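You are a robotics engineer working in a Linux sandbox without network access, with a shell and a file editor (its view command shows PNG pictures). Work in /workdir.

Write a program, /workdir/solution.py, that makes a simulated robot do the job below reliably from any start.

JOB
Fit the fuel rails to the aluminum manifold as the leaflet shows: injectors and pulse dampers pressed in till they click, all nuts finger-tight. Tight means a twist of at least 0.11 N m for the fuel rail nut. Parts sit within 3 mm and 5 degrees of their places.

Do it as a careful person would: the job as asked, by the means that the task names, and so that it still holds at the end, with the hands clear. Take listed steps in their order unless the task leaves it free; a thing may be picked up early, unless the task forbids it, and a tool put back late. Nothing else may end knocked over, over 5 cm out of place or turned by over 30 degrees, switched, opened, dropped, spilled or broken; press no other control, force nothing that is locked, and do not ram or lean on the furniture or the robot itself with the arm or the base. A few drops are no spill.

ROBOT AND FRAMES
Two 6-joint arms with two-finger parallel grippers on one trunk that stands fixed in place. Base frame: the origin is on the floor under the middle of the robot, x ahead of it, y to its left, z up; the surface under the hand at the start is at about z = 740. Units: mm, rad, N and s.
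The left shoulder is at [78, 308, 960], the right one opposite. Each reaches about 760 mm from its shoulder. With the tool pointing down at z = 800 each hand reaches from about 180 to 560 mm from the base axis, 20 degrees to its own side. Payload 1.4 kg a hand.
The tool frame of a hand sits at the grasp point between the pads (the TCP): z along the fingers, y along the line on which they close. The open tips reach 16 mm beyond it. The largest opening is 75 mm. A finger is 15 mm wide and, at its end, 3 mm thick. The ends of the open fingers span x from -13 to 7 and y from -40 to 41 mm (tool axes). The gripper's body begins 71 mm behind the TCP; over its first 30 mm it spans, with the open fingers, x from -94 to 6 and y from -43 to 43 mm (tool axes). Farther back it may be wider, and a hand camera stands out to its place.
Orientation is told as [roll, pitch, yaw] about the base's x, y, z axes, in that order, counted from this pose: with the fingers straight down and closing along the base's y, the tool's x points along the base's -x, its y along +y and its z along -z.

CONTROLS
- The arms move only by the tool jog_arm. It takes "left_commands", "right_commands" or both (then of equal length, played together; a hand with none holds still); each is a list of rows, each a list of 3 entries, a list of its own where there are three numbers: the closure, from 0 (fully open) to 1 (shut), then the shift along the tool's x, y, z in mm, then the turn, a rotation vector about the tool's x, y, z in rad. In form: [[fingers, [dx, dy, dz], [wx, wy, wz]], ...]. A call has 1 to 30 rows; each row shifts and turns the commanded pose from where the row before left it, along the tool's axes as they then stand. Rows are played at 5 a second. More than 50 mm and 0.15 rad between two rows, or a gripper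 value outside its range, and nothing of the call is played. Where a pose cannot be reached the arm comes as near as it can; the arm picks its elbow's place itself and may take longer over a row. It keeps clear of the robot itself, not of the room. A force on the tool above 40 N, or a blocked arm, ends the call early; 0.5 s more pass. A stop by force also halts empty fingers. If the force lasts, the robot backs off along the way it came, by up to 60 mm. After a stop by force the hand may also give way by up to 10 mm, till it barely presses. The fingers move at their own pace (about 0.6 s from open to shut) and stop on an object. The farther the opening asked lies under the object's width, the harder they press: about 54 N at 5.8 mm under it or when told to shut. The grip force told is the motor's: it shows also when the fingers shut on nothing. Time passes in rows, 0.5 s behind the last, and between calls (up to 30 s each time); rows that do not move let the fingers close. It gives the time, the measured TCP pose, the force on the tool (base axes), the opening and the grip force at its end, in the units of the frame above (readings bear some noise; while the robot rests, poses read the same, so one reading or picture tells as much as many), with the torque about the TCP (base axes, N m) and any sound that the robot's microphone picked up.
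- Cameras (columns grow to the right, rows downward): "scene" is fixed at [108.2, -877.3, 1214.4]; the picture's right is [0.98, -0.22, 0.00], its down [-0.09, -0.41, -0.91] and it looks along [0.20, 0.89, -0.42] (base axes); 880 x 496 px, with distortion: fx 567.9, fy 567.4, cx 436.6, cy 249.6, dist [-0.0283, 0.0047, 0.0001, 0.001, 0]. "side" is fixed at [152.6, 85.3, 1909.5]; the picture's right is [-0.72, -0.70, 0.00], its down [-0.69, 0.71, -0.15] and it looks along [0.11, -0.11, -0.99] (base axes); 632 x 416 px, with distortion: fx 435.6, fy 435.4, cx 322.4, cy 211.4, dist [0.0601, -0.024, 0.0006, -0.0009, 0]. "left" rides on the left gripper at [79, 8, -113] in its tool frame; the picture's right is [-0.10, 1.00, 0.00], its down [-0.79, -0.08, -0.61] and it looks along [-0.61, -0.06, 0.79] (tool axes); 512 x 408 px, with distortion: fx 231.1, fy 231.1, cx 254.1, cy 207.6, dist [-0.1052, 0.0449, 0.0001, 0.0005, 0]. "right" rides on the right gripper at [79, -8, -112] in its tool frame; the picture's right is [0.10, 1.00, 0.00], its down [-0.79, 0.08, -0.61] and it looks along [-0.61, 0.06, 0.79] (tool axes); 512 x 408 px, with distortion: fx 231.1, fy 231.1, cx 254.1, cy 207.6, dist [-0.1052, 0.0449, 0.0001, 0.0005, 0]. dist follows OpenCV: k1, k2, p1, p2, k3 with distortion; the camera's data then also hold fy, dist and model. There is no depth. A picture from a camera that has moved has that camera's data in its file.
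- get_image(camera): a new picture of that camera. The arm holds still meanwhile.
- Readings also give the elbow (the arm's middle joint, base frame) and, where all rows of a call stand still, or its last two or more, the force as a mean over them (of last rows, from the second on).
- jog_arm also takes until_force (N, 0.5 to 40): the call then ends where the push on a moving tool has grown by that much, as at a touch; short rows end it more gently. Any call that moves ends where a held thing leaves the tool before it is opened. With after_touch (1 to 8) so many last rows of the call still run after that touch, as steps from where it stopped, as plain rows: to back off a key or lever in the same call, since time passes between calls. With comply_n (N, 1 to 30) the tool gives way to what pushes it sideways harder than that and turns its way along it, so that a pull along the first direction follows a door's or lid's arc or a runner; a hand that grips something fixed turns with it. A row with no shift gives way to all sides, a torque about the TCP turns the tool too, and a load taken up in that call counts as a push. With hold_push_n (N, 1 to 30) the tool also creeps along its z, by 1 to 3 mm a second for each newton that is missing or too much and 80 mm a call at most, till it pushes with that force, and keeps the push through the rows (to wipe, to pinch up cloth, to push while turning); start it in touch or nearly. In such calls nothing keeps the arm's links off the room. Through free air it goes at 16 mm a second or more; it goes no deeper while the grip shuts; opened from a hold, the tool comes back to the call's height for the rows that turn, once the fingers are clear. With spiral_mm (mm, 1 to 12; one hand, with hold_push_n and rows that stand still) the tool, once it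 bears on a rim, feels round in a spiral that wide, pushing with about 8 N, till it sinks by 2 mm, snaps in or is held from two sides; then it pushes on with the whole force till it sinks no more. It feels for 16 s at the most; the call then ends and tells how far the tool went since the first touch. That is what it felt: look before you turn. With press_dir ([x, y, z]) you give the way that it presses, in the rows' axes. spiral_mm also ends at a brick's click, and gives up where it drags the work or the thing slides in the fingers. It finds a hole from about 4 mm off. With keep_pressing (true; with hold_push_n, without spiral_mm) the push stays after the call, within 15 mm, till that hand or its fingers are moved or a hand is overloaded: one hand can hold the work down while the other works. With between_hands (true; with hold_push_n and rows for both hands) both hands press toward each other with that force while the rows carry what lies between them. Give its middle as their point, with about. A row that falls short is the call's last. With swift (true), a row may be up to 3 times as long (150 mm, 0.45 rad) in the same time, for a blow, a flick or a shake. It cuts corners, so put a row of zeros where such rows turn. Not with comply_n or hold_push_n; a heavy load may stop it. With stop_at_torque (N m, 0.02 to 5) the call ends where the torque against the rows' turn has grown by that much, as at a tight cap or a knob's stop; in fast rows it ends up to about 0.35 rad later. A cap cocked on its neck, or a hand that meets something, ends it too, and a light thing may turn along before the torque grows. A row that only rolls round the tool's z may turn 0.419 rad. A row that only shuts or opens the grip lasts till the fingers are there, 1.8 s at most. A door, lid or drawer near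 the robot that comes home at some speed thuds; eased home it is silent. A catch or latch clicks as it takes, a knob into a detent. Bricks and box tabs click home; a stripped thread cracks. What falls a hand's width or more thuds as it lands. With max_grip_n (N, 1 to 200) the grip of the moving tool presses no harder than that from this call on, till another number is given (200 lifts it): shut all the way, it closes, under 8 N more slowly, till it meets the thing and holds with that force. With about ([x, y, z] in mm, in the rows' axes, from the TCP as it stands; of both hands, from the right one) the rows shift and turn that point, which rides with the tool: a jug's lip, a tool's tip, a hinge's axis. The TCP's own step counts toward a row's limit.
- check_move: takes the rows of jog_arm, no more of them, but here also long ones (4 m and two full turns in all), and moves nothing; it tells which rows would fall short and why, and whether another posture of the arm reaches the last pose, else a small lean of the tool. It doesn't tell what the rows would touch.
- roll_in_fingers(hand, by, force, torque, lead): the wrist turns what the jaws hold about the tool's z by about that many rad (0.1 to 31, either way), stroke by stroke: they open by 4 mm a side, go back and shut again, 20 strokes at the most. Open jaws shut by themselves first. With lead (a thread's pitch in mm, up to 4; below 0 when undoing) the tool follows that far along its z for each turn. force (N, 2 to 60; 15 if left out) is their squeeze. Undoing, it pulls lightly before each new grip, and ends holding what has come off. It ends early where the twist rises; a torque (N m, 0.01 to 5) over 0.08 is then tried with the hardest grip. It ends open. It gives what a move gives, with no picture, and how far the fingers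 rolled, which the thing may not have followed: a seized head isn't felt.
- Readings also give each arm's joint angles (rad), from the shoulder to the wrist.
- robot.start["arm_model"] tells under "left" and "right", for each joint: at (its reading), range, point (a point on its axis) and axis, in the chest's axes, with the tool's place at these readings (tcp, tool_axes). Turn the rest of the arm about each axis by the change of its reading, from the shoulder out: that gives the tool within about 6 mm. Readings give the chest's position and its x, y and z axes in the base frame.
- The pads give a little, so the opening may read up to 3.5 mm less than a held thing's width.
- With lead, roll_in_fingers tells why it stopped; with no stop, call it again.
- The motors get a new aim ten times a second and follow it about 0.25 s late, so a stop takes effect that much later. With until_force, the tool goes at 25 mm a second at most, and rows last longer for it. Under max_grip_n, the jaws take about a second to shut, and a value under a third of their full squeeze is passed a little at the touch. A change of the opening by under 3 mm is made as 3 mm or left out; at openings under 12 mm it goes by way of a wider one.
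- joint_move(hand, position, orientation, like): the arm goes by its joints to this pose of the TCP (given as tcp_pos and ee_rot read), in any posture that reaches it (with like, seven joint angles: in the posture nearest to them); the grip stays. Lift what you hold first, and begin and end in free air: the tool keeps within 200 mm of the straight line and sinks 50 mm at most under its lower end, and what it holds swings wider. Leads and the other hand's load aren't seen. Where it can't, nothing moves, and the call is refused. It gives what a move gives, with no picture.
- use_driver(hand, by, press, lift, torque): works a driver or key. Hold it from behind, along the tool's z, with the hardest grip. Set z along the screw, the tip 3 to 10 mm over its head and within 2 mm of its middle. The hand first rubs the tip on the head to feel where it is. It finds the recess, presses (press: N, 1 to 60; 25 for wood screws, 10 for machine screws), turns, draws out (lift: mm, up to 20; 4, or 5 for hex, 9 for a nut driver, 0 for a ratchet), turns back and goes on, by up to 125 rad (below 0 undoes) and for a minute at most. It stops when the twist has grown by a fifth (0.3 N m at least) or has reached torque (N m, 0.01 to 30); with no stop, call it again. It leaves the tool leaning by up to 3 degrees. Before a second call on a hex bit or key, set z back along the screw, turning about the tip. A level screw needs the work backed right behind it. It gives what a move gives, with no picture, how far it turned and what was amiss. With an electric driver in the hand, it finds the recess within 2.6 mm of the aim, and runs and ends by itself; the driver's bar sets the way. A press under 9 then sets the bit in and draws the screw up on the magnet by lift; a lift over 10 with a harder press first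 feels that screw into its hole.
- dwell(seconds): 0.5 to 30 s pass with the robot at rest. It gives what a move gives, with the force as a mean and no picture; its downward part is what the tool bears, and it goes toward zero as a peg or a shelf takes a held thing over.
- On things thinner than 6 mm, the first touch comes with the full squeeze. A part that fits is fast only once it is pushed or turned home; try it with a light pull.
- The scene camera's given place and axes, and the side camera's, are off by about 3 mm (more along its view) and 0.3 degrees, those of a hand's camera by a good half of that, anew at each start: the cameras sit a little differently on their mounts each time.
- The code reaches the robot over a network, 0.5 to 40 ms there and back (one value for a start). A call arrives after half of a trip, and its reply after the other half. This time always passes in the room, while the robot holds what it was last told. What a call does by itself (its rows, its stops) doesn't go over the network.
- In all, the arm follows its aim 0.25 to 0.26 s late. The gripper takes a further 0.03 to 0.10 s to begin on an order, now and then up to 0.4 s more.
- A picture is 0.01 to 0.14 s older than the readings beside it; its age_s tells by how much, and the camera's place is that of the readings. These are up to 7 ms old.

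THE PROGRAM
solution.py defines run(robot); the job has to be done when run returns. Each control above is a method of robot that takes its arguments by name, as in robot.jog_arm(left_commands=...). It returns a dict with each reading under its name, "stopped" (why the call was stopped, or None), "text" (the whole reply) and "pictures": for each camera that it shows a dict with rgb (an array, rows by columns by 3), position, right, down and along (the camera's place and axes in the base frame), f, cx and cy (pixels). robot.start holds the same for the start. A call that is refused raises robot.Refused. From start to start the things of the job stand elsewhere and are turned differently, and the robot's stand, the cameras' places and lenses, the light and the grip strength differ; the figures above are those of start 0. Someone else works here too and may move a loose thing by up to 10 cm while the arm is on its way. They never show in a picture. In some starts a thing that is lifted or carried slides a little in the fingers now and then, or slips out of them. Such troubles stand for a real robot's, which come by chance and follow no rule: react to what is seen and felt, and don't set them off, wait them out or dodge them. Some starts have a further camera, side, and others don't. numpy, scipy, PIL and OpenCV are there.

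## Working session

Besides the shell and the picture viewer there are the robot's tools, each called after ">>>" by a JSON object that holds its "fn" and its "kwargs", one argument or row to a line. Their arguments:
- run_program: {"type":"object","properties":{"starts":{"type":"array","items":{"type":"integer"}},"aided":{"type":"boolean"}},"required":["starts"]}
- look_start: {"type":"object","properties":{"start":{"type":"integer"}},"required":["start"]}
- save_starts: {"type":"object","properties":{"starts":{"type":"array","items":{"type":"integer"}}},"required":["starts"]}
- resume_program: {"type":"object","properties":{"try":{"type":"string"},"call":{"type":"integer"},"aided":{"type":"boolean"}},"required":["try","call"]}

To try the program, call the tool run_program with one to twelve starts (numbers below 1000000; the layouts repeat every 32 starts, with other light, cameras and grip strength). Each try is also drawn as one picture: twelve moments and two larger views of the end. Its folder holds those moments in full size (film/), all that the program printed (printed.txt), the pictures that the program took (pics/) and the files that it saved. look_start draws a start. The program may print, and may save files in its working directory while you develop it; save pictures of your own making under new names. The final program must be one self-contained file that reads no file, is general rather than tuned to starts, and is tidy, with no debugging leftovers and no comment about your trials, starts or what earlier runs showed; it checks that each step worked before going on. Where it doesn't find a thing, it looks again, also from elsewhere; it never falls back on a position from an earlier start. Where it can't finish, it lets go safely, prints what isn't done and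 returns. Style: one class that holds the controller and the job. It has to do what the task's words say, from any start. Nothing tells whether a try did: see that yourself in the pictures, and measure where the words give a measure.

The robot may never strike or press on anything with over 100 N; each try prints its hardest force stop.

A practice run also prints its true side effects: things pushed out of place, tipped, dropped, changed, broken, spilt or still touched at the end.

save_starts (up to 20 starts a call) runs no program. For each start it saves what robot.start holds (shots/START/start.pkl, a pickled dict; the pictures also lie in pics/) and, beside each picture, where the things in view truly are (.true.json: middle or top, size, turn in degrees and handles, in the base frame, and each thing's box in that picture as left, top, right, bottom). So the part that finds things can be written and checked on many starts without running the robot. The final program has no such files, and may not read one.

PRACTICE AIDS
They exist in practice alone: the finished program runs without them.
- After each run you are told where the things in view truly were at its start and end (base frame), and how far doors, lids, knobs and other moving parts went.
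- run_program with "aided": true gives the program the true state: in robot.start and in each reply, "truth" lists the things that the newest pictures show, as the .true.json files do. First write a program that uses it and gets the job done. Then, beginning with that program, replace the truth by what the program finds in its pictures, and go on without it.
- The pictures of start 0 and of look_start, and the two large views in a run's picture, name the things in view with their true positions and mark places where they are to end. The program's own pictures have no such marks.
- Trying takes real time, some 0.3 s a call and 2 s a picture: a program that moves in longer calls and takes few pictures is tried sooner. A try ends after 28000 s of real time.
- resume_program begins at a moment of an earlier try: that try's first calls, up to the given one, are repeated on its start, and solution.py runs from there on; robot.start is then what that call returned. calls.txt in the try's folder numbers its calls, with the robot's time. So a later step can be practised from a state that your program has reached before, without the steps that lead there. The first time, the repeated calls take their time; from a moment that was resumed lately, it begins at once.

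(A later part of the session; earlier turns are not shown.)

```bash
cd /workdir && ls && wc -l src/*.py && cat exp.py
```

```text
__pycache__
ba0.py
build.py
cal1.py
cal2.py
cal3.py
cal4.py
cal5.py
cal7.pkl
cal7b.pkl
core.py
dev.py
ed.py
exp.py
fake.py
grip0.py
gripP.pkl
groups.pkl
kin0.py
lib.py
m.py
man0.py
man1.py
man2.py
man32.pkl
manP.pkl
man_poses.pkl
partP.pkl
parts0.py
pcal.py
pics
pposes.pkl
runs
shots
solution.py
spy.py
src
start0
t1.py
t2.py
t3.py
t4.py
t5.py
t6.py
t7.py
t8.py
tab.py
top.txt
truth.pkl
v
vw.py
   197 src/a_geometry.py
   190 src/b_arm.py
   173 src/c_vision.py
   182 src/d_parts.py
   244 src/e_finder.py
   154 src/f_plan.py
   495 src/g_job.py
   236 src/h_hand.py
    27 src/z_dev.py
  1898 total
from spy import *
def run(robot):
    j=restore(robot,'018_start0',295);core.DEBUG=Dbg()
    try:
        k=j.kinds['nut'];s=j.seats['nut'][0]
        (c,H),p=min(((j.plan(p,s),p) for p in j.loose(k)),key=lambda x:x[0][0]);log(c,' | '.join(map(tell,H)))
        a=H[0].arm;log('take',j.take(p,H[0]))
        c,H=j.plan(p,s,a);log(c,' | '.join(map(tell,H)));h=H[0]
        P=j.manifold@s.place;hi,lo=j.sweep_of(a,P,a.grasp,24);log('range',np.degrees([hi,lo]))
        h.pose=P@spin(2,hi);place=j.hover(h)@spin(2,-hi);foot=inverse(a.grasp)[:3,3]
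        def at(z,yaw): return shift(0,0,z)@place@spin(2,yaw)@a.grasp
        def rep(t,yaw):
            tr=[(x['centre'],x['yaw'],x['tilt']) for x in truth(j,'nut',a.name) if x['centre'][2]>800]
            log(t,difference(j.tool(a)@inverse(a.grasp),place@spin(2,yaw))*[1,1,1,57,57,57],a.force,a.moment,a.opening,tr)
        j.settle(a,at(4.5,hi),6*Z,.6,foot);rep('over',hi);j.look(a)
        checkpoint(j);pickle.dump((place,hi,lo),open('place.pkl','wb'))
        j.glide(a,at(-4,hi),speed=.1);rep('on',hi);j.look(a)
        for y in np.arange(hi,lo,-.35)[1:]:
            j.glide(a,at(-4,y),speed=.5);rep('turn',y)
        j.look(a)
        j.glide(a,at(5,y),speed=.2);rep('pull',y)
        j.glide(a,at(-1,y),speed=.2);j.grip(a,22);rep('open',y);j.look(a)
    except Exception: traceback.print_exc()
```

```bash
cd /workdir && cat src/g_job.py
```

```text
# ---------------------------------------------------------------------------
# The controller and the job
# ---------------------------------------------------------------------------

SAFE_HEIGHT = 105.0
GAZE = unit([-0.33, 0.0, 0.94])
FINEST = np.array([0.0004, 0.0005, 0.0006, 0.001, 0.0015, 0.004])


def in_reach_steps(start, poses):
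    """The poses, with others put between wherever a step is too long for one row."""
    steps = [start]
    for T in poses:
        last, step = steps[-1], difference(T, steps[-1])
        count = int(max(np.linalg.norm(step[:3]) / 49, np.linalg.norm(step[3:]) / 0.148)) + 1
        steps += [nudged(last, step * k / count) for k in range(1, count + 1)]
    return steps[1:]


class Job:
    """Drives both arms and does the steps of the leaflet."""

    def __init__(self, robot):
        self.robot = robot
        self.random = np.random.default_rng(0)
        self.arms = [Record(name=name, side=side, mount=usual_mount(side), errors=USUAL_ERRORS.copy(),
                            expected=USUAL_ERRORS.copy(), mount_spread=ARM_SPREAD[24:], sightings=[], closure=0.0,
                            droop=np.zeros(6), friction=DEAD_BAND.copy(), held=None, doubt=45.0)
                     for name, side in SIDES.items()]
        self.kinds = part_kinds()
        self.seats = seats()
        self.manifold = None
        self.fixtures = []
        self.boards = []
        self.parts = []
        self.read(robot.start)
        for arm in self.arms:
            arm.command = arm.tool
            arm.bias = view_of(robot.start["pictures"][arm.name]).pose[:3, 3] - (arm.tool @ arm.mount)[:3, 3]

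    # ----- Moving -----

    def read(self, reply):
        self.reply = reply
        for arm in self.arms:
            if arm.name + "_tcp_pos" in reply:
                axes = Rotation.from_euler("xyz", reply[arm.name + "_ee_rot"]).as_matrix()
                arm.tool = pose(axes, reply[arm.name + "_tcp_pos"]) @ FINGERS_DOWN
                arm.angles = backward(arm.side, arm.tool)
                arm.force = np.array(reply[arm.name + "_force"])
                arm.moment = np.array(reply[arm.name + "_moment"])
                arm.opening = reply[arm.name + "_gripper_width"]

    def pull(self, arm):
        return np.nan_to_num(np.tanh((backward(arm.side, arm.command) - arm.angles) / 0.002))

    def posture(self, arm):
        return true_frames(arm, arm.angles, self.pull(arm))

    def tool(self, arm):
        return self.posture(arm)[6]

    def play(self, arm, commands, **options):
        """Plays commanded poses as rows; gives whether all were played."""
        for first in range(0, len(commands), 30):
            rows = []
            for T in commands[first:first + 30]:
                step = inverse(arm.command) @ T
                move, twist = step[:3, 3].round(1), turn_of(step).round(4)
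                rows.append([arm.closure, move.tolist(), twist.tolist()])
                arm.command = arm.command @ shift(move) @ turn(twist)
            self.read(self.robot.jog_arm(**{arm.name + "_commands": rows}, **options))
            if self.reply["stopped"] or "out of reach" in self.reply["text"]:
                log("STOPPED")
                self.anchor(arm)
                return False
        return True

    def anchor(self, arm):
        """Makes the commanded pose known again."""
        T = arm.tool
        try:
            self.read(self.robot.joint_move(hand=arm.name, position=T[:3, 3].tolist(), orientation=Rotation.from_matrix(
                (T @ FINGERS_DOWN)[:3, :3]).as_euler("xyz").tolist()))
        except self.robot.Refused as refusal:
            log("anchor refused", refusal)
        arm.command = T

    def follow(self, arm, path, speed=1.0, rest=1, **options):
        """Runs along joint readings with eased ends, leading the joints by their friction and their delay."""
        path = np.vstack([arm.angles, path])
        effort = np.maximum(np.linalg.norm(np.diff(forward(arm.side, path)[:, :3, 3], axis=0), axis=1) / 44,
                            np.linalg.norm(np.diff(path, axis=0), axis=1) / 0.15)
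        along = np.r_[0, np.cumsum(effort + 1e-9)]
        count = int(along[-1] / speed) + 1
        while True:
            pace = np.minimum(np.minimum(np.arange(1, count + 1), np.arange(count, 0, -1)), 3.0)
            share = np.r_[0, np.cumsum(pace) / pace.sum(), np.ones(rest)]
            angles = np.stack([np.interp(share * along[-1], along, column) for column in path.T], 1)
            steps, ways = np.diff(angles, axis=0), [np.zeros(6)]
            for step in steps:
                ways.append(np.where(np.abs(step) > 1e-4, np.sign(step), ways[-1]))
            lead = joint_lag(arm, angles[1:], np.array(ways[1:]))
            ahead = np.vstack([steps[1:], np.zeros(6)])
            lead += 5 * JOINT_DELAY * np.sign(steps) * np.minimum(np.abs(steps), np.abs(ahead)) * (steps * ahead > 0)
            commands = forward(arm.side, angles[1:] + lead)
            if len(in_reach_steps(commands[0], commands[1:])) < len(commands):
                break
            count += 1 + count // 12
        arm.ways = ways[-1]
        return self.play(arm, in_reach_steps(arm.command, commands), **options)

    def learn_lag(self, arm, before):
        """After a move through free air, takes what the joints trail by as their droop and friction."""
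        trail = np.nan_to_num(backward(arm.side, arm.command) - arm.angles)
        miss = np.clip(trail - joint_lag(arm, arm.angles, arm.ways), -0.008, 0.008)
        miss *= (arm.angles - before) * arm.ways > 0.0015
        arm.droop = arm.droop + 0.15 * miss
        arm.friction = np.clip(arm.friction + 0.07 * arm.ways * miss, 0.3 * DEAD_BAND, 2 * DEAD_BAND)

    def readings_along(self, arm, targets):
        """Joint readings along straight lines from the tool's true pose through the targets."""
        poses = [self.tool(arm)]
        for target in targets:
            start, step = poses[-1], difference(target, poses[-1])
            count = int(np.linalg.norm(step[:3]) / 8 + np.linalg.norm(step[3:]) / 0.05) + 1
            poses += [nudged(start, step * k / count) for k in range(1, count + 1)]
        angles = readings_for(arm, np.array(poses))
        still = np.abs(angles - angles[0]).max(0) < FINEST
        return np.where(still, arm.angles, arm.angles + angles[1:] - angles[0]
                        + arm.errors[18:24] * (self.pull(arm) - np.sign(angles[-1] - angles[-2])))

    def glide(self, arm, *targets, speed=0.3, rest=1):
        """Moves the tool along straight lines through these poses."""
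        path = self.readings_along(arm, targets)
        return bool((slack(path) > -0.025).all()) and self.follow(arm, path, speed, rest)

    def settle(self, arm, target, back, tolerance=0.7, point=(0, 0, 0), tries=6):
        """Comes to a pose through free air from a step back, again and again till a point of the tool is near enough."""
        aim = np.zeros(3)
        for attempt in range(tries):
            if not self.glide(arm, shift(aim + back) @ target, shift(aim) @ target):
                return np.inf
            self.learn_lag(arm, readings_for(arm, shift(aim + back) @ target))
            miss = apply(target, point) - apply(self.tool(arm), point)
            off = np.linalg.norm(miss - 0.5 * unit(back) * (unit(back) @ miss))
            if off < tolerance * (1 + 0.12 * attempt):
                break
            aim = np.clip(aim + 0.5 * miss, -3, 3)
        log("      settle", attempt + 1, miss)
        return off

    def bear(self, arm, goals, forces, point=(0, 0, 0), **options):
        """Row by row, commands the tool to stand at the goals and push with the forces at one of its points."""
        angles = readings_for(arm, np.array(goals))
        chain = frames(arm.side, angles)
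        load = torques(chain, chain[:, 6, :3] @ np.r_[point, 1], np.array(forces, float)[:, None])
        commands = forward(arm.side, angles + arm.errors[12:18] * load + joint_lag(arm, angles, 0.0, load))
        return self.play(arm, in_reach_steps(arm.command, commands), **options)

    def grip(self, arm, opening, **options):
        arm.closure = float(np.clip(1 - opening / WIDEST, 0, 1))
        return self.play(arm, [arm.command] * 2, **options)

    def scene(self, arm=None, without=()):
        """All that stands about, for an arm that has to keep clear of it."""
        things = [(TRUNK, np.eye(4)), (MANIFOLD, self.manifold), *self.fixtures]
        things += [(board.shape, T) for board, T in self.boards]
        things += [(part.kind.shape, part.pose) for part in self.parts
                   if not any(part is other for other in (*without, *(a.held for a in self.arms)))]
        return things + (self.shapes_of(self.other(arm)) if arm else [])

    def other(self, arm):
        return self.arms[arm is self.arms[0]]

    def shapes_of(self, arm):
        chain = self.posture(arm)
        return hand_scene(chain[6], arm.opening) + [(shape, chain[k]) for k, shape in LINK_SHAPES]

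    def room(self, arm, angles, scene):
        """The least clearance of an arm, with what it holds, in each of these postures."""
        load = np.zeros((0, 4))
        if arm.held:
            balls = arm.held.kind.balls
            load = np.c_[apply(inverse(arm.grasp), balls[:, :3]), balls[:, 3]]
        return room_for(arm, angles, scene, max(arm.opening, WIDEST * (1 - arm.closure)), load)

    def route(self, arm, goal):
        """A path of joint readings to the goal that keeps clear of everything, or None."""
        scene, start = self.scene(arm), arm.angles
        wanted = min(arm.doubt + 10, 28)
        ends = np.minimum(self.room(arm, np.array([start, goal]), scene) - 1, wanted)
        points = forward(arm.side, np.array([start, goal]))[:, :3, 3]

        def leg(a, b):
            return np.linspace(a, b, int(np.abs((b - a) * [500, 500, 400, 240, 180, 100]).sum() / 22) + 2)[1:]

        def clear(a, b):
            path = leg(a, b)
            apart = np.linalg.norm(forward(arm.side, path)[:, None, :3, 3] - points, axis=2)
            apart += 60 * np.linalg.norm(path[:, None] - [start, goal], axis=2)
            high = forward(arm.side, path)[:, 2, 3] >= np.minimum((points[:, 2] - 12 + 0.5 * apart).min(1), BENCH + SAFE_HEIGHT)
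            return high.all() and (self.room(arm, path, scene) >= np.minimum((ends + 0.12 * apart).min(1), wanted)).all()

        def lifted(angles):
            T = forward(arm.side, angles)
            inward = unit((shoulder(arm.side) - T[:3, 3]) * [1, 1, 0]) * np.sign(angles[1])
            tries = backward(arm.side, np.array([shift(up * Z + back * inward) @ T for up in (70, 150) for back in (0, 50)]))
            return list(tries[slack(tries) > 0])

        nodes = [start, goal, *lifted(start), *lifted(goal)]
        known = {}
        for _ in range(4):
            apart = np.linalg.norm((np.array(nodes)[:, None] - nodes) * [2, 2, 2, 1, 1, 1], axis=2) + 0.3
            while True:
                for (i, j), free in known.items():
                    apart[i, j] = apart[j, i] = apart[i, j] if free else 0
                before = dijkstra(apart, indices=1, return_predecessors=True)[1]
                if before[0] < 0:
                    break
                order = [0]
                while order[-1] != 1:
                    order.append(before[order[-1]])
                for i, j in zip(order, order[1:]):
                    if not known.setdefault((i, j), (i, j) in known or clear(nodes[i], nodes[j])):
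                        break
                else:
                    return np.vstack([leg(nodes[i], nodes[j]) for i, j in zip(order, order[1:])])
            share = self.random.uniform(-0.1, 1.1, (60, 1))
            tries = start + share * (goal - start) + self.random.normal([0, -0.35, 0, 0, 0, 0], 0.35, (60, 6))
            tries = tries[slack(tries) > 0]
            nodes += list(tries[self.room(arm, tries, scene) > wanted][:7])
        return None

    def travel(self, arm, goal):
        """Goes to joint readings through free air; gives whether it got there."""
        path = self.route(arm, goal)
        if path is None:
            log("no route", arm.name, goal)
        if path is None or not self.follow(arm, path, rest=2):
            return False
        self.learn_lag(arm, path[max(len(path) - 4, 0)])
        return True

    def park(self, arm):
        goal = np.array([0.9 * arm.side, -0.1, 0.35, -0.5, 0, 0])
        return np.abs(arm.angles - goal).max() < 0.1 or self.travel(arm, goal)

    # ----- Looking -----

    def look(self, arm):
        """A picture from the hand, placed by what is known of the arm's errors."""
        for _ in range(4):
            view = view_of(self.robot.get_image(camera=arm.name)["pictures"][arm.name])
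            drift = view.pose[:3, 3] - (arm.tool @ usual_mount(arm.side))[:3, 3] - arm.bias
            if np.linalg.norm(drift) < 0.7:
                arm.bias += 0.3 * drift
                break
            log("   drift", drift)
            self.play(arm, [arm.command])
        view.arm, view.angles, view.pull = arm, arm.angles, self.pull(arm)
        view.wood = wood_tint(view)
        view.opening = arm.opening
        self.placed(view)
        view.own = [(shape, inverse(view.pose) @ T) for shape, T in
                    hand_scene(self.tool(arm), arm.opening) + self.shapes_of(self.other(arm))]
        keep(view)
        return view

    def placed(self, view):
        view.pose = true_frames(view.arm, view.angles, view.pull)[6] @ true_mount(view.arm)
        return view

    def viewpoints(self, arm, point, distances, count=400, without=(), lowest=SAFE_HEIGHT):
        """Random clear postures in which the hand's camera has the point in plain sight."""
        draw = self.random.uniform
        T = tool_at((0, 0, 0), heading(point - shoulder(arm.side)) + draw(-1, 1, count), draw(-0.4, 0.9, count),
                    draw(-1.8, 1.8, count))
        T[:, :3, 3] = point - (T[:, :3, :3] @ (arm.mount[:3, 3] + GAZE * draw(*distances, (count, 1)))[..., None])[..., 0]
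        angles = readings_for(arm, T)
        able = (slack(angles) > 0.08) & (angles[:, 2] > -0.85) & (T[:, 2, 3] > BENCH + lowest)
        rays = (T[able] @ arm.mount)[:, :3, 3] - point
        angles = angles[able][cast(point, unit(rays), self.scene(without=without))[0] > np.linalg.norm(rays, axis=1)]
        return angles[self.room(arm, angles, self.scene()) > min(arm.doubt + 10, 29)] if len(angles) else angles

    def find_manifold(self):
        """The manifold's pose from the fixed cameras, else from the hands'."""
        views = [view_of(picture) for name, picture in self.robot.start["pictures"].items() if name not in SIDES]
        prior = stiffness([20, 20, 0.1], [1e-3, 1e-3, 0.1])
        fits = [fit([view], MANIFOLD, spot_manifold(view), prior, reaches=(4, 3, 2, 2)) for view in views]
        best = max(fits, key=lambda found: found.score)
        log("manifold", best.scores, best.pose[:3, 3], heading(best.pose[:3, 0]))
        self.manifold = levelled(best.pose)
        self.fixtures = [(wedge(420), self.manifold @ shift(140, 0, 0))]
        return views

    def fit_mount(self, arm):
        """Finds how the camera sits on its mount from the open fingertips in its picture."""
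        view = view_of(self.robot.start["pictures"][arm.name])
        view.pose, view.size = arm.mount, np.array([view.size[0], 262])
        tips = body([solid("robot", apply(T, s.corners)) for shape, T in hand_scene(np.eye(4), arm.opening)[1:]
                     for s in shape.solids])
        prior = pivoted(np.diag(ARM_SPREAD[24:] ** -2.0), arm.mount[:3, 3])
        found = fit([view], tips, np.eye(4), prior, [(PALM, np.eye(4))], reaches=(5, 4, 3, 2, 2))
        log("mount", found.score, difference(inverse(found.pose) @ arm.mount, arm.mount))
        if found.score > 0.4:
            arm.mount = inverse(found.pose) @ arm.mount
            arm.mount_spread = np.r_[0.3, 0.2, 0.3, 0.002, 0.002, 0.002]

    def sight_manifold(self, view):
        """Fits the manifold in a hand's picture and adds that to the arm's sightings."""
        arm, best = view.arm, None
        for attempt in range(12 if arm.doubt > 10 else 2):
            guess = nudged(self.manifold, np.r_[self.random.normal(0, arm.doubt / 3 * (attempt > 0), 3), 0, 0, 0])
            found = fit([view], MANIFOLD, guess, stiffness(arm.doubt, arm.doubt / 500), most=400,
                        reaches=(20, 14, 10, 8, 5, 3) if arm.doubt > 10 or attempt else (6, 4))
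            found = fit([view], MANIFOLD, found.pose, stiffness(20, 0.1), reaches=(3, 2, 2), most=1000)
            best = found if best is None or found.score > best.score else best
            if best.score > 0.55:
                break
        log("sight", arm.name, attempt, round(best.score, 2), round(best.count), difference(best.pose, self.manifold) * [1, 1, 1, 57, 57, 57])
        if best.score < 0.45 or best.count < 80:
            return False
        spread = np.linalg.inv(best.seen + stiffness(20, 0.1)) + np.linalg.inv(stiffness(0.3, 0.001))
        arm.sightings.append(Record(angles=view.angles, pull=view.pull, seen=inverse(view.pose) @ best.pose,
                                    root=np.linalg.cholesky(np.linalg.inv(spread)).T))
        misses = refine_arm(arm, self.manifold, (0.01, 0.01, 1e-4))
        arm.doubt = max(3.0, 45 / len(arm.sightings) ** 1.3)
        log("   misses", misses)
        return True

    def calibrate(self, arm, count=10):
        """Learns the arm's errors from pictures of the manifold, taken in postures as unlike as can be."""
        taken, views = [], []
        for attempt in range(2 * count):
            if len(arm.sightings) >= count:
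                break
            reach = (290, 340) if len(arm.sightings) < 2 else (200, 300)
            options = np.vstack([self.viewpoints(arm, apply(self.manifold, (0, y * arm.side, PORT_TOP + 1)), reach, 150)
                                 for y in (-20, 30, 80)])
            if not len(options):
                continue
            weights = np.array([3, 1.5, 1.5, 1.2, 1.2, 0.5])
            novelty = np.linalg.norm((options[:, None] - np.reshape(taken, (-1, 6))) * weights, axis=2).min(1, initial=9)
            goal = options[np.argmax(novelty - 0.2 * np.abs(options - arm.angles).max(1))]
            taken.append(goal)
            if self.travel(arm, goal):
                views.append(self.look(arm))
                self.sight_manifold(views[-1])
        return [self.placed(view) for view in views]

    def find_leaflet(self, views):
        """Finds the standing leaflet by the foot of its sheet, and keeps the room behind it."""
        ys = np.linspace(-204, 204, 28)
        paper = [(3, y, 14) for y in ys] + [(3 + 0.58 * up, y, 14 + up) for y in (-205, 205) for up in (5, 10, 15, 20)]
        bench = [(-12, y, 0) for y in ys] + [(3 + 0.58 * up, y, 14 + up) for y in (-218, 218) for up in (0, 3, 6, 9)]
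        mark, T = climb(contrast(views, "paper", paper, bench), self.manifold[None] @ shift(220, 0, 0), (45, 110, 0.1),
                        2500, (1, 0.15, 0.08, 0.04, 0.02))
        log("leaflet", mark, T[:2, 3], heading(T[:3, 0]))
        if mark > 0.12:
            self.fixtures = [(wedge(218), T)]

    def sweep(self, cells, enough):
        """Yields pictures from the hands till all but enough of these points of the bench have been in plain sight."""
        cells = cells[clearance(cells, self.scene()) > 0]
        for arm in self.arms:
            mine, left = cells[:, 1] * arm.side >= 0, np.ones(len(cells), bool)
            while (mine & left).sum() > enough:
                todo = cells[mine & left]
                aims = todo[self.random.integers(len(todo), size=10)]
                options = np.vstack([self.viewpoints(arm, aim, (220, 330), 120) for aim in aims])
                if not len(options):
                    break
                gains = well_placed(true_frames(arm, options)[:, 6] @ arm.mount, todo).sum(1)
                gains = gains / (1 + 0.25 * np.abs(options - arm.angles).max(1))
                if gains.max() < 1 or not self.go(arm, options[gains.argmax()]):
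                    break
                view = self.look(arm)
                seen = well_placed(view.pose, cells) & shown(view, cells, self.scene())
                log("sweep", arm.name, len(todo), round(gains.max()), (seen & mine & left).sum())
                yield view
                if not (seen & mine & left).any():
                    break
                left &= ~seen
            cells = cells[left]
            self.park(arm)

    def levels_at(self, point, doubt=10.0):
        """The heights of the surfaces on which something may rest near a point."""
        for board, T in self.boards:
            within = (board.half - np.abs(apply(inverse(T), point)[:2])).min()
            if within > -doubt:
                return [BENCH + board.height] + [BENCH] * int(within < doubt)
        return [BENCH]

    def sockets(self, kind):
        """The poses in which a part of this kind stands in a hole of a board."""
        sunk = {"injector": (RACK, 7.6, COLLAR), "spacer": (TRAY, 8.7, 14.0), "damper": (TRAY, 5.5, 9.9)}
        return [T @ shift(x, y, board.height - sunk[kind.name][2]) for board, T in self.boards for x, y, r in board.holes
                if kind.name in sunk and board is sunk[kind.name][0] and r == sunk[kind.name][1]]

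    def identify(self, view, patch, paint, known=()):
        """The fit of a resting part of this paint that best explains a patch, or None."""
        tries = list(known)
        for kind in self.kinds.values():
            if kind.paint == paint and patch.area < 9 * kind.area:
                rests = [resting(kind, rest, level) for rest in kind.rests for level in self.levels_at(patch.spot, 20)]
                tries += [(kind, T) for T in guesses(view, kind, patch, rests)]
                for socket in self.sockets(kind):
                    if np.linalg.norm(project(view, apply(socket, kind.spots.mean(0))) - patch.middle) < 14 * patch.scale:
                        tries += [(kind, T) for T in guesses(view, kind, patch, [socket], 2)]
        found = best_rest(view, patch, tries, self.scene(without=self.loose()))
        if found:
            DEBUG.append((view, found.kind, found))
        return found

    def notice(self, view, reach=380.0):
        """Adds the parts that a picture shows newly or better than before, and forgets those that it shows gone."""
        mask_known(view, self.scene(without=self.loose()) + self.loads())
        near = np.array([shift(x, y, 0) for x in (-5, 0, 5) for y in (-5, 0, 5)])
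        for part in self.loose():
            spots = apply(part.pose, part.kind.spots)
            if well_placed(view.pose, spots).all() and shown(view, spots, self.scene(without=[part]) + self.loads()).all():
                if showing(view, part.kind.paint, project(view, apply_all(near, spots))).mean(1).max() < 0.25:
                    log("gone", part.kind.name, part.pose[:3, 3])
                    self.forget(part)
        for kind in (self.kinds[name] for name in ("rail", "injector", "nut", "spacer")):
            for patch in patches(view, kind, reach):
                there = [part for part in self.loose() if kind.paint in ("black", part.kind.paint)
                         and touches(view, part, patch)]
                if len(there) > 1 or there and (there[0].kind.paint != kind.paint or there[0].worth > 0.6 * patch.scale):
                    continue
                found = self.identify(view, patch, kind.paint, [(part.kind, part.pose) for part in there])
                if found and found.merit > (0.35 if kind.paint == "black" else 0.1):
                    self.enter(found, found.merit * found.visible * patch.scale, there)

    def enter(self, found, worth, same):
        """Lists a newly fitted part, unless a better sighting claims its patch or its room."""
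        spots = apply(found.pose, found.kind.spots)
        same = same + [part for part in self.loose() if part.kind.paint == found.kind.paint
                       and (clearance(spots, [(part.kind.shape, part.pose)]) < 1).mean() > 0.1]
        if all(worth > part.worth for part in same):
            part = same[0] if same else Record(seat=None, mishaps=0)
            self.parts = [other for other in self.parts if not any(other is old for old in same)] + [part]
            part.kind, part.pose, part.merit, part.worth = found.kind, found.pose, found.merit * found.visible, worth

    def loads(self):
        """What the hands hold, as part of a scene."""
        return [(arm.held.kind.shape, self.tool(arm) @ inverse(arm.grasp)) for arm in self.arms if arm.held]

    def inspect(self, part):
        """Takes a close look at a loose part from a new side; gives whether it is still listed."""
        middle = apply(part.pose, part.kind.shape.middle)
        distances = (210, 260) if part.kind.name == "rail" else (150, 200)
        for arm in sorted(self.arms, key=lambda arm: -arm.side * middle[1]):
            options = self.viewpoints(arm, middle, distances, 1200, [part], 45)
            if not arm.held and len(options):
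                eyes = unit((true_frames(arm, options)[:, 6] @ arm.mount)[:, :3, 3] - middle)
                cost = 6 * np.abs(eyes[:, 2] - 0.78) + 0.4 * np.abs(options - arm.angles).max(1)
                cost += 2 * np.maximum(eyes @ getattr(part, "seen_from", 0 * Z) - 0.5, 0)
                if self.go(arm, options[cost.argmin()]):
                    part.worth, part.seen_from = min(part.worth, 0.15), eyes[cost.argmin()]
                    self.notice(self.look(arm))
                    break
        if part.worth <= 0.15:
            self.forget(part)
        return any(part is other for other in self.parts)

    def go(self, arm, goal):
        """Travels to joint readings, first parking the other arm if it is in the way."""
        other = self.other(arm)
        alone = self.room(arm, goal[None], self.scene())[0]
        if self.room(arm, goal[None], self.scene(arm))[0] < min(alone, 25) - 0.1:
            self.park(other)
        return self.travel(arm, goal) or self.park(other) and self.travel(arm, goal)

    def survey(self):
        """Finds the boards and the loose parts."""
        views = list(self.sweep(bench_cells(), 12))
        boards = [(board, find_board(views, board, self.manifold)) for board in (RACK, TRAY)]
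        self.boards = [(board, T) for board, T in boards if T is not None]
        while views:
            self.notice(views.pop())
        for part in sorted(self.loose(), key=lambda part: part.pose[1, 3]):
            if part.merit < 0.45 and any(part is other for other in self.parts):
                self.inspect(part)

    def forget(self, part):
        self.parts = [other for other in self.parts if other is not part]

    def loose(self, kind=None):
        return [part for part in self.parts if part.seat is None and (kind is None or part.kind is kind)
                and not any(part is arm.held for arm in self.arms)]
```

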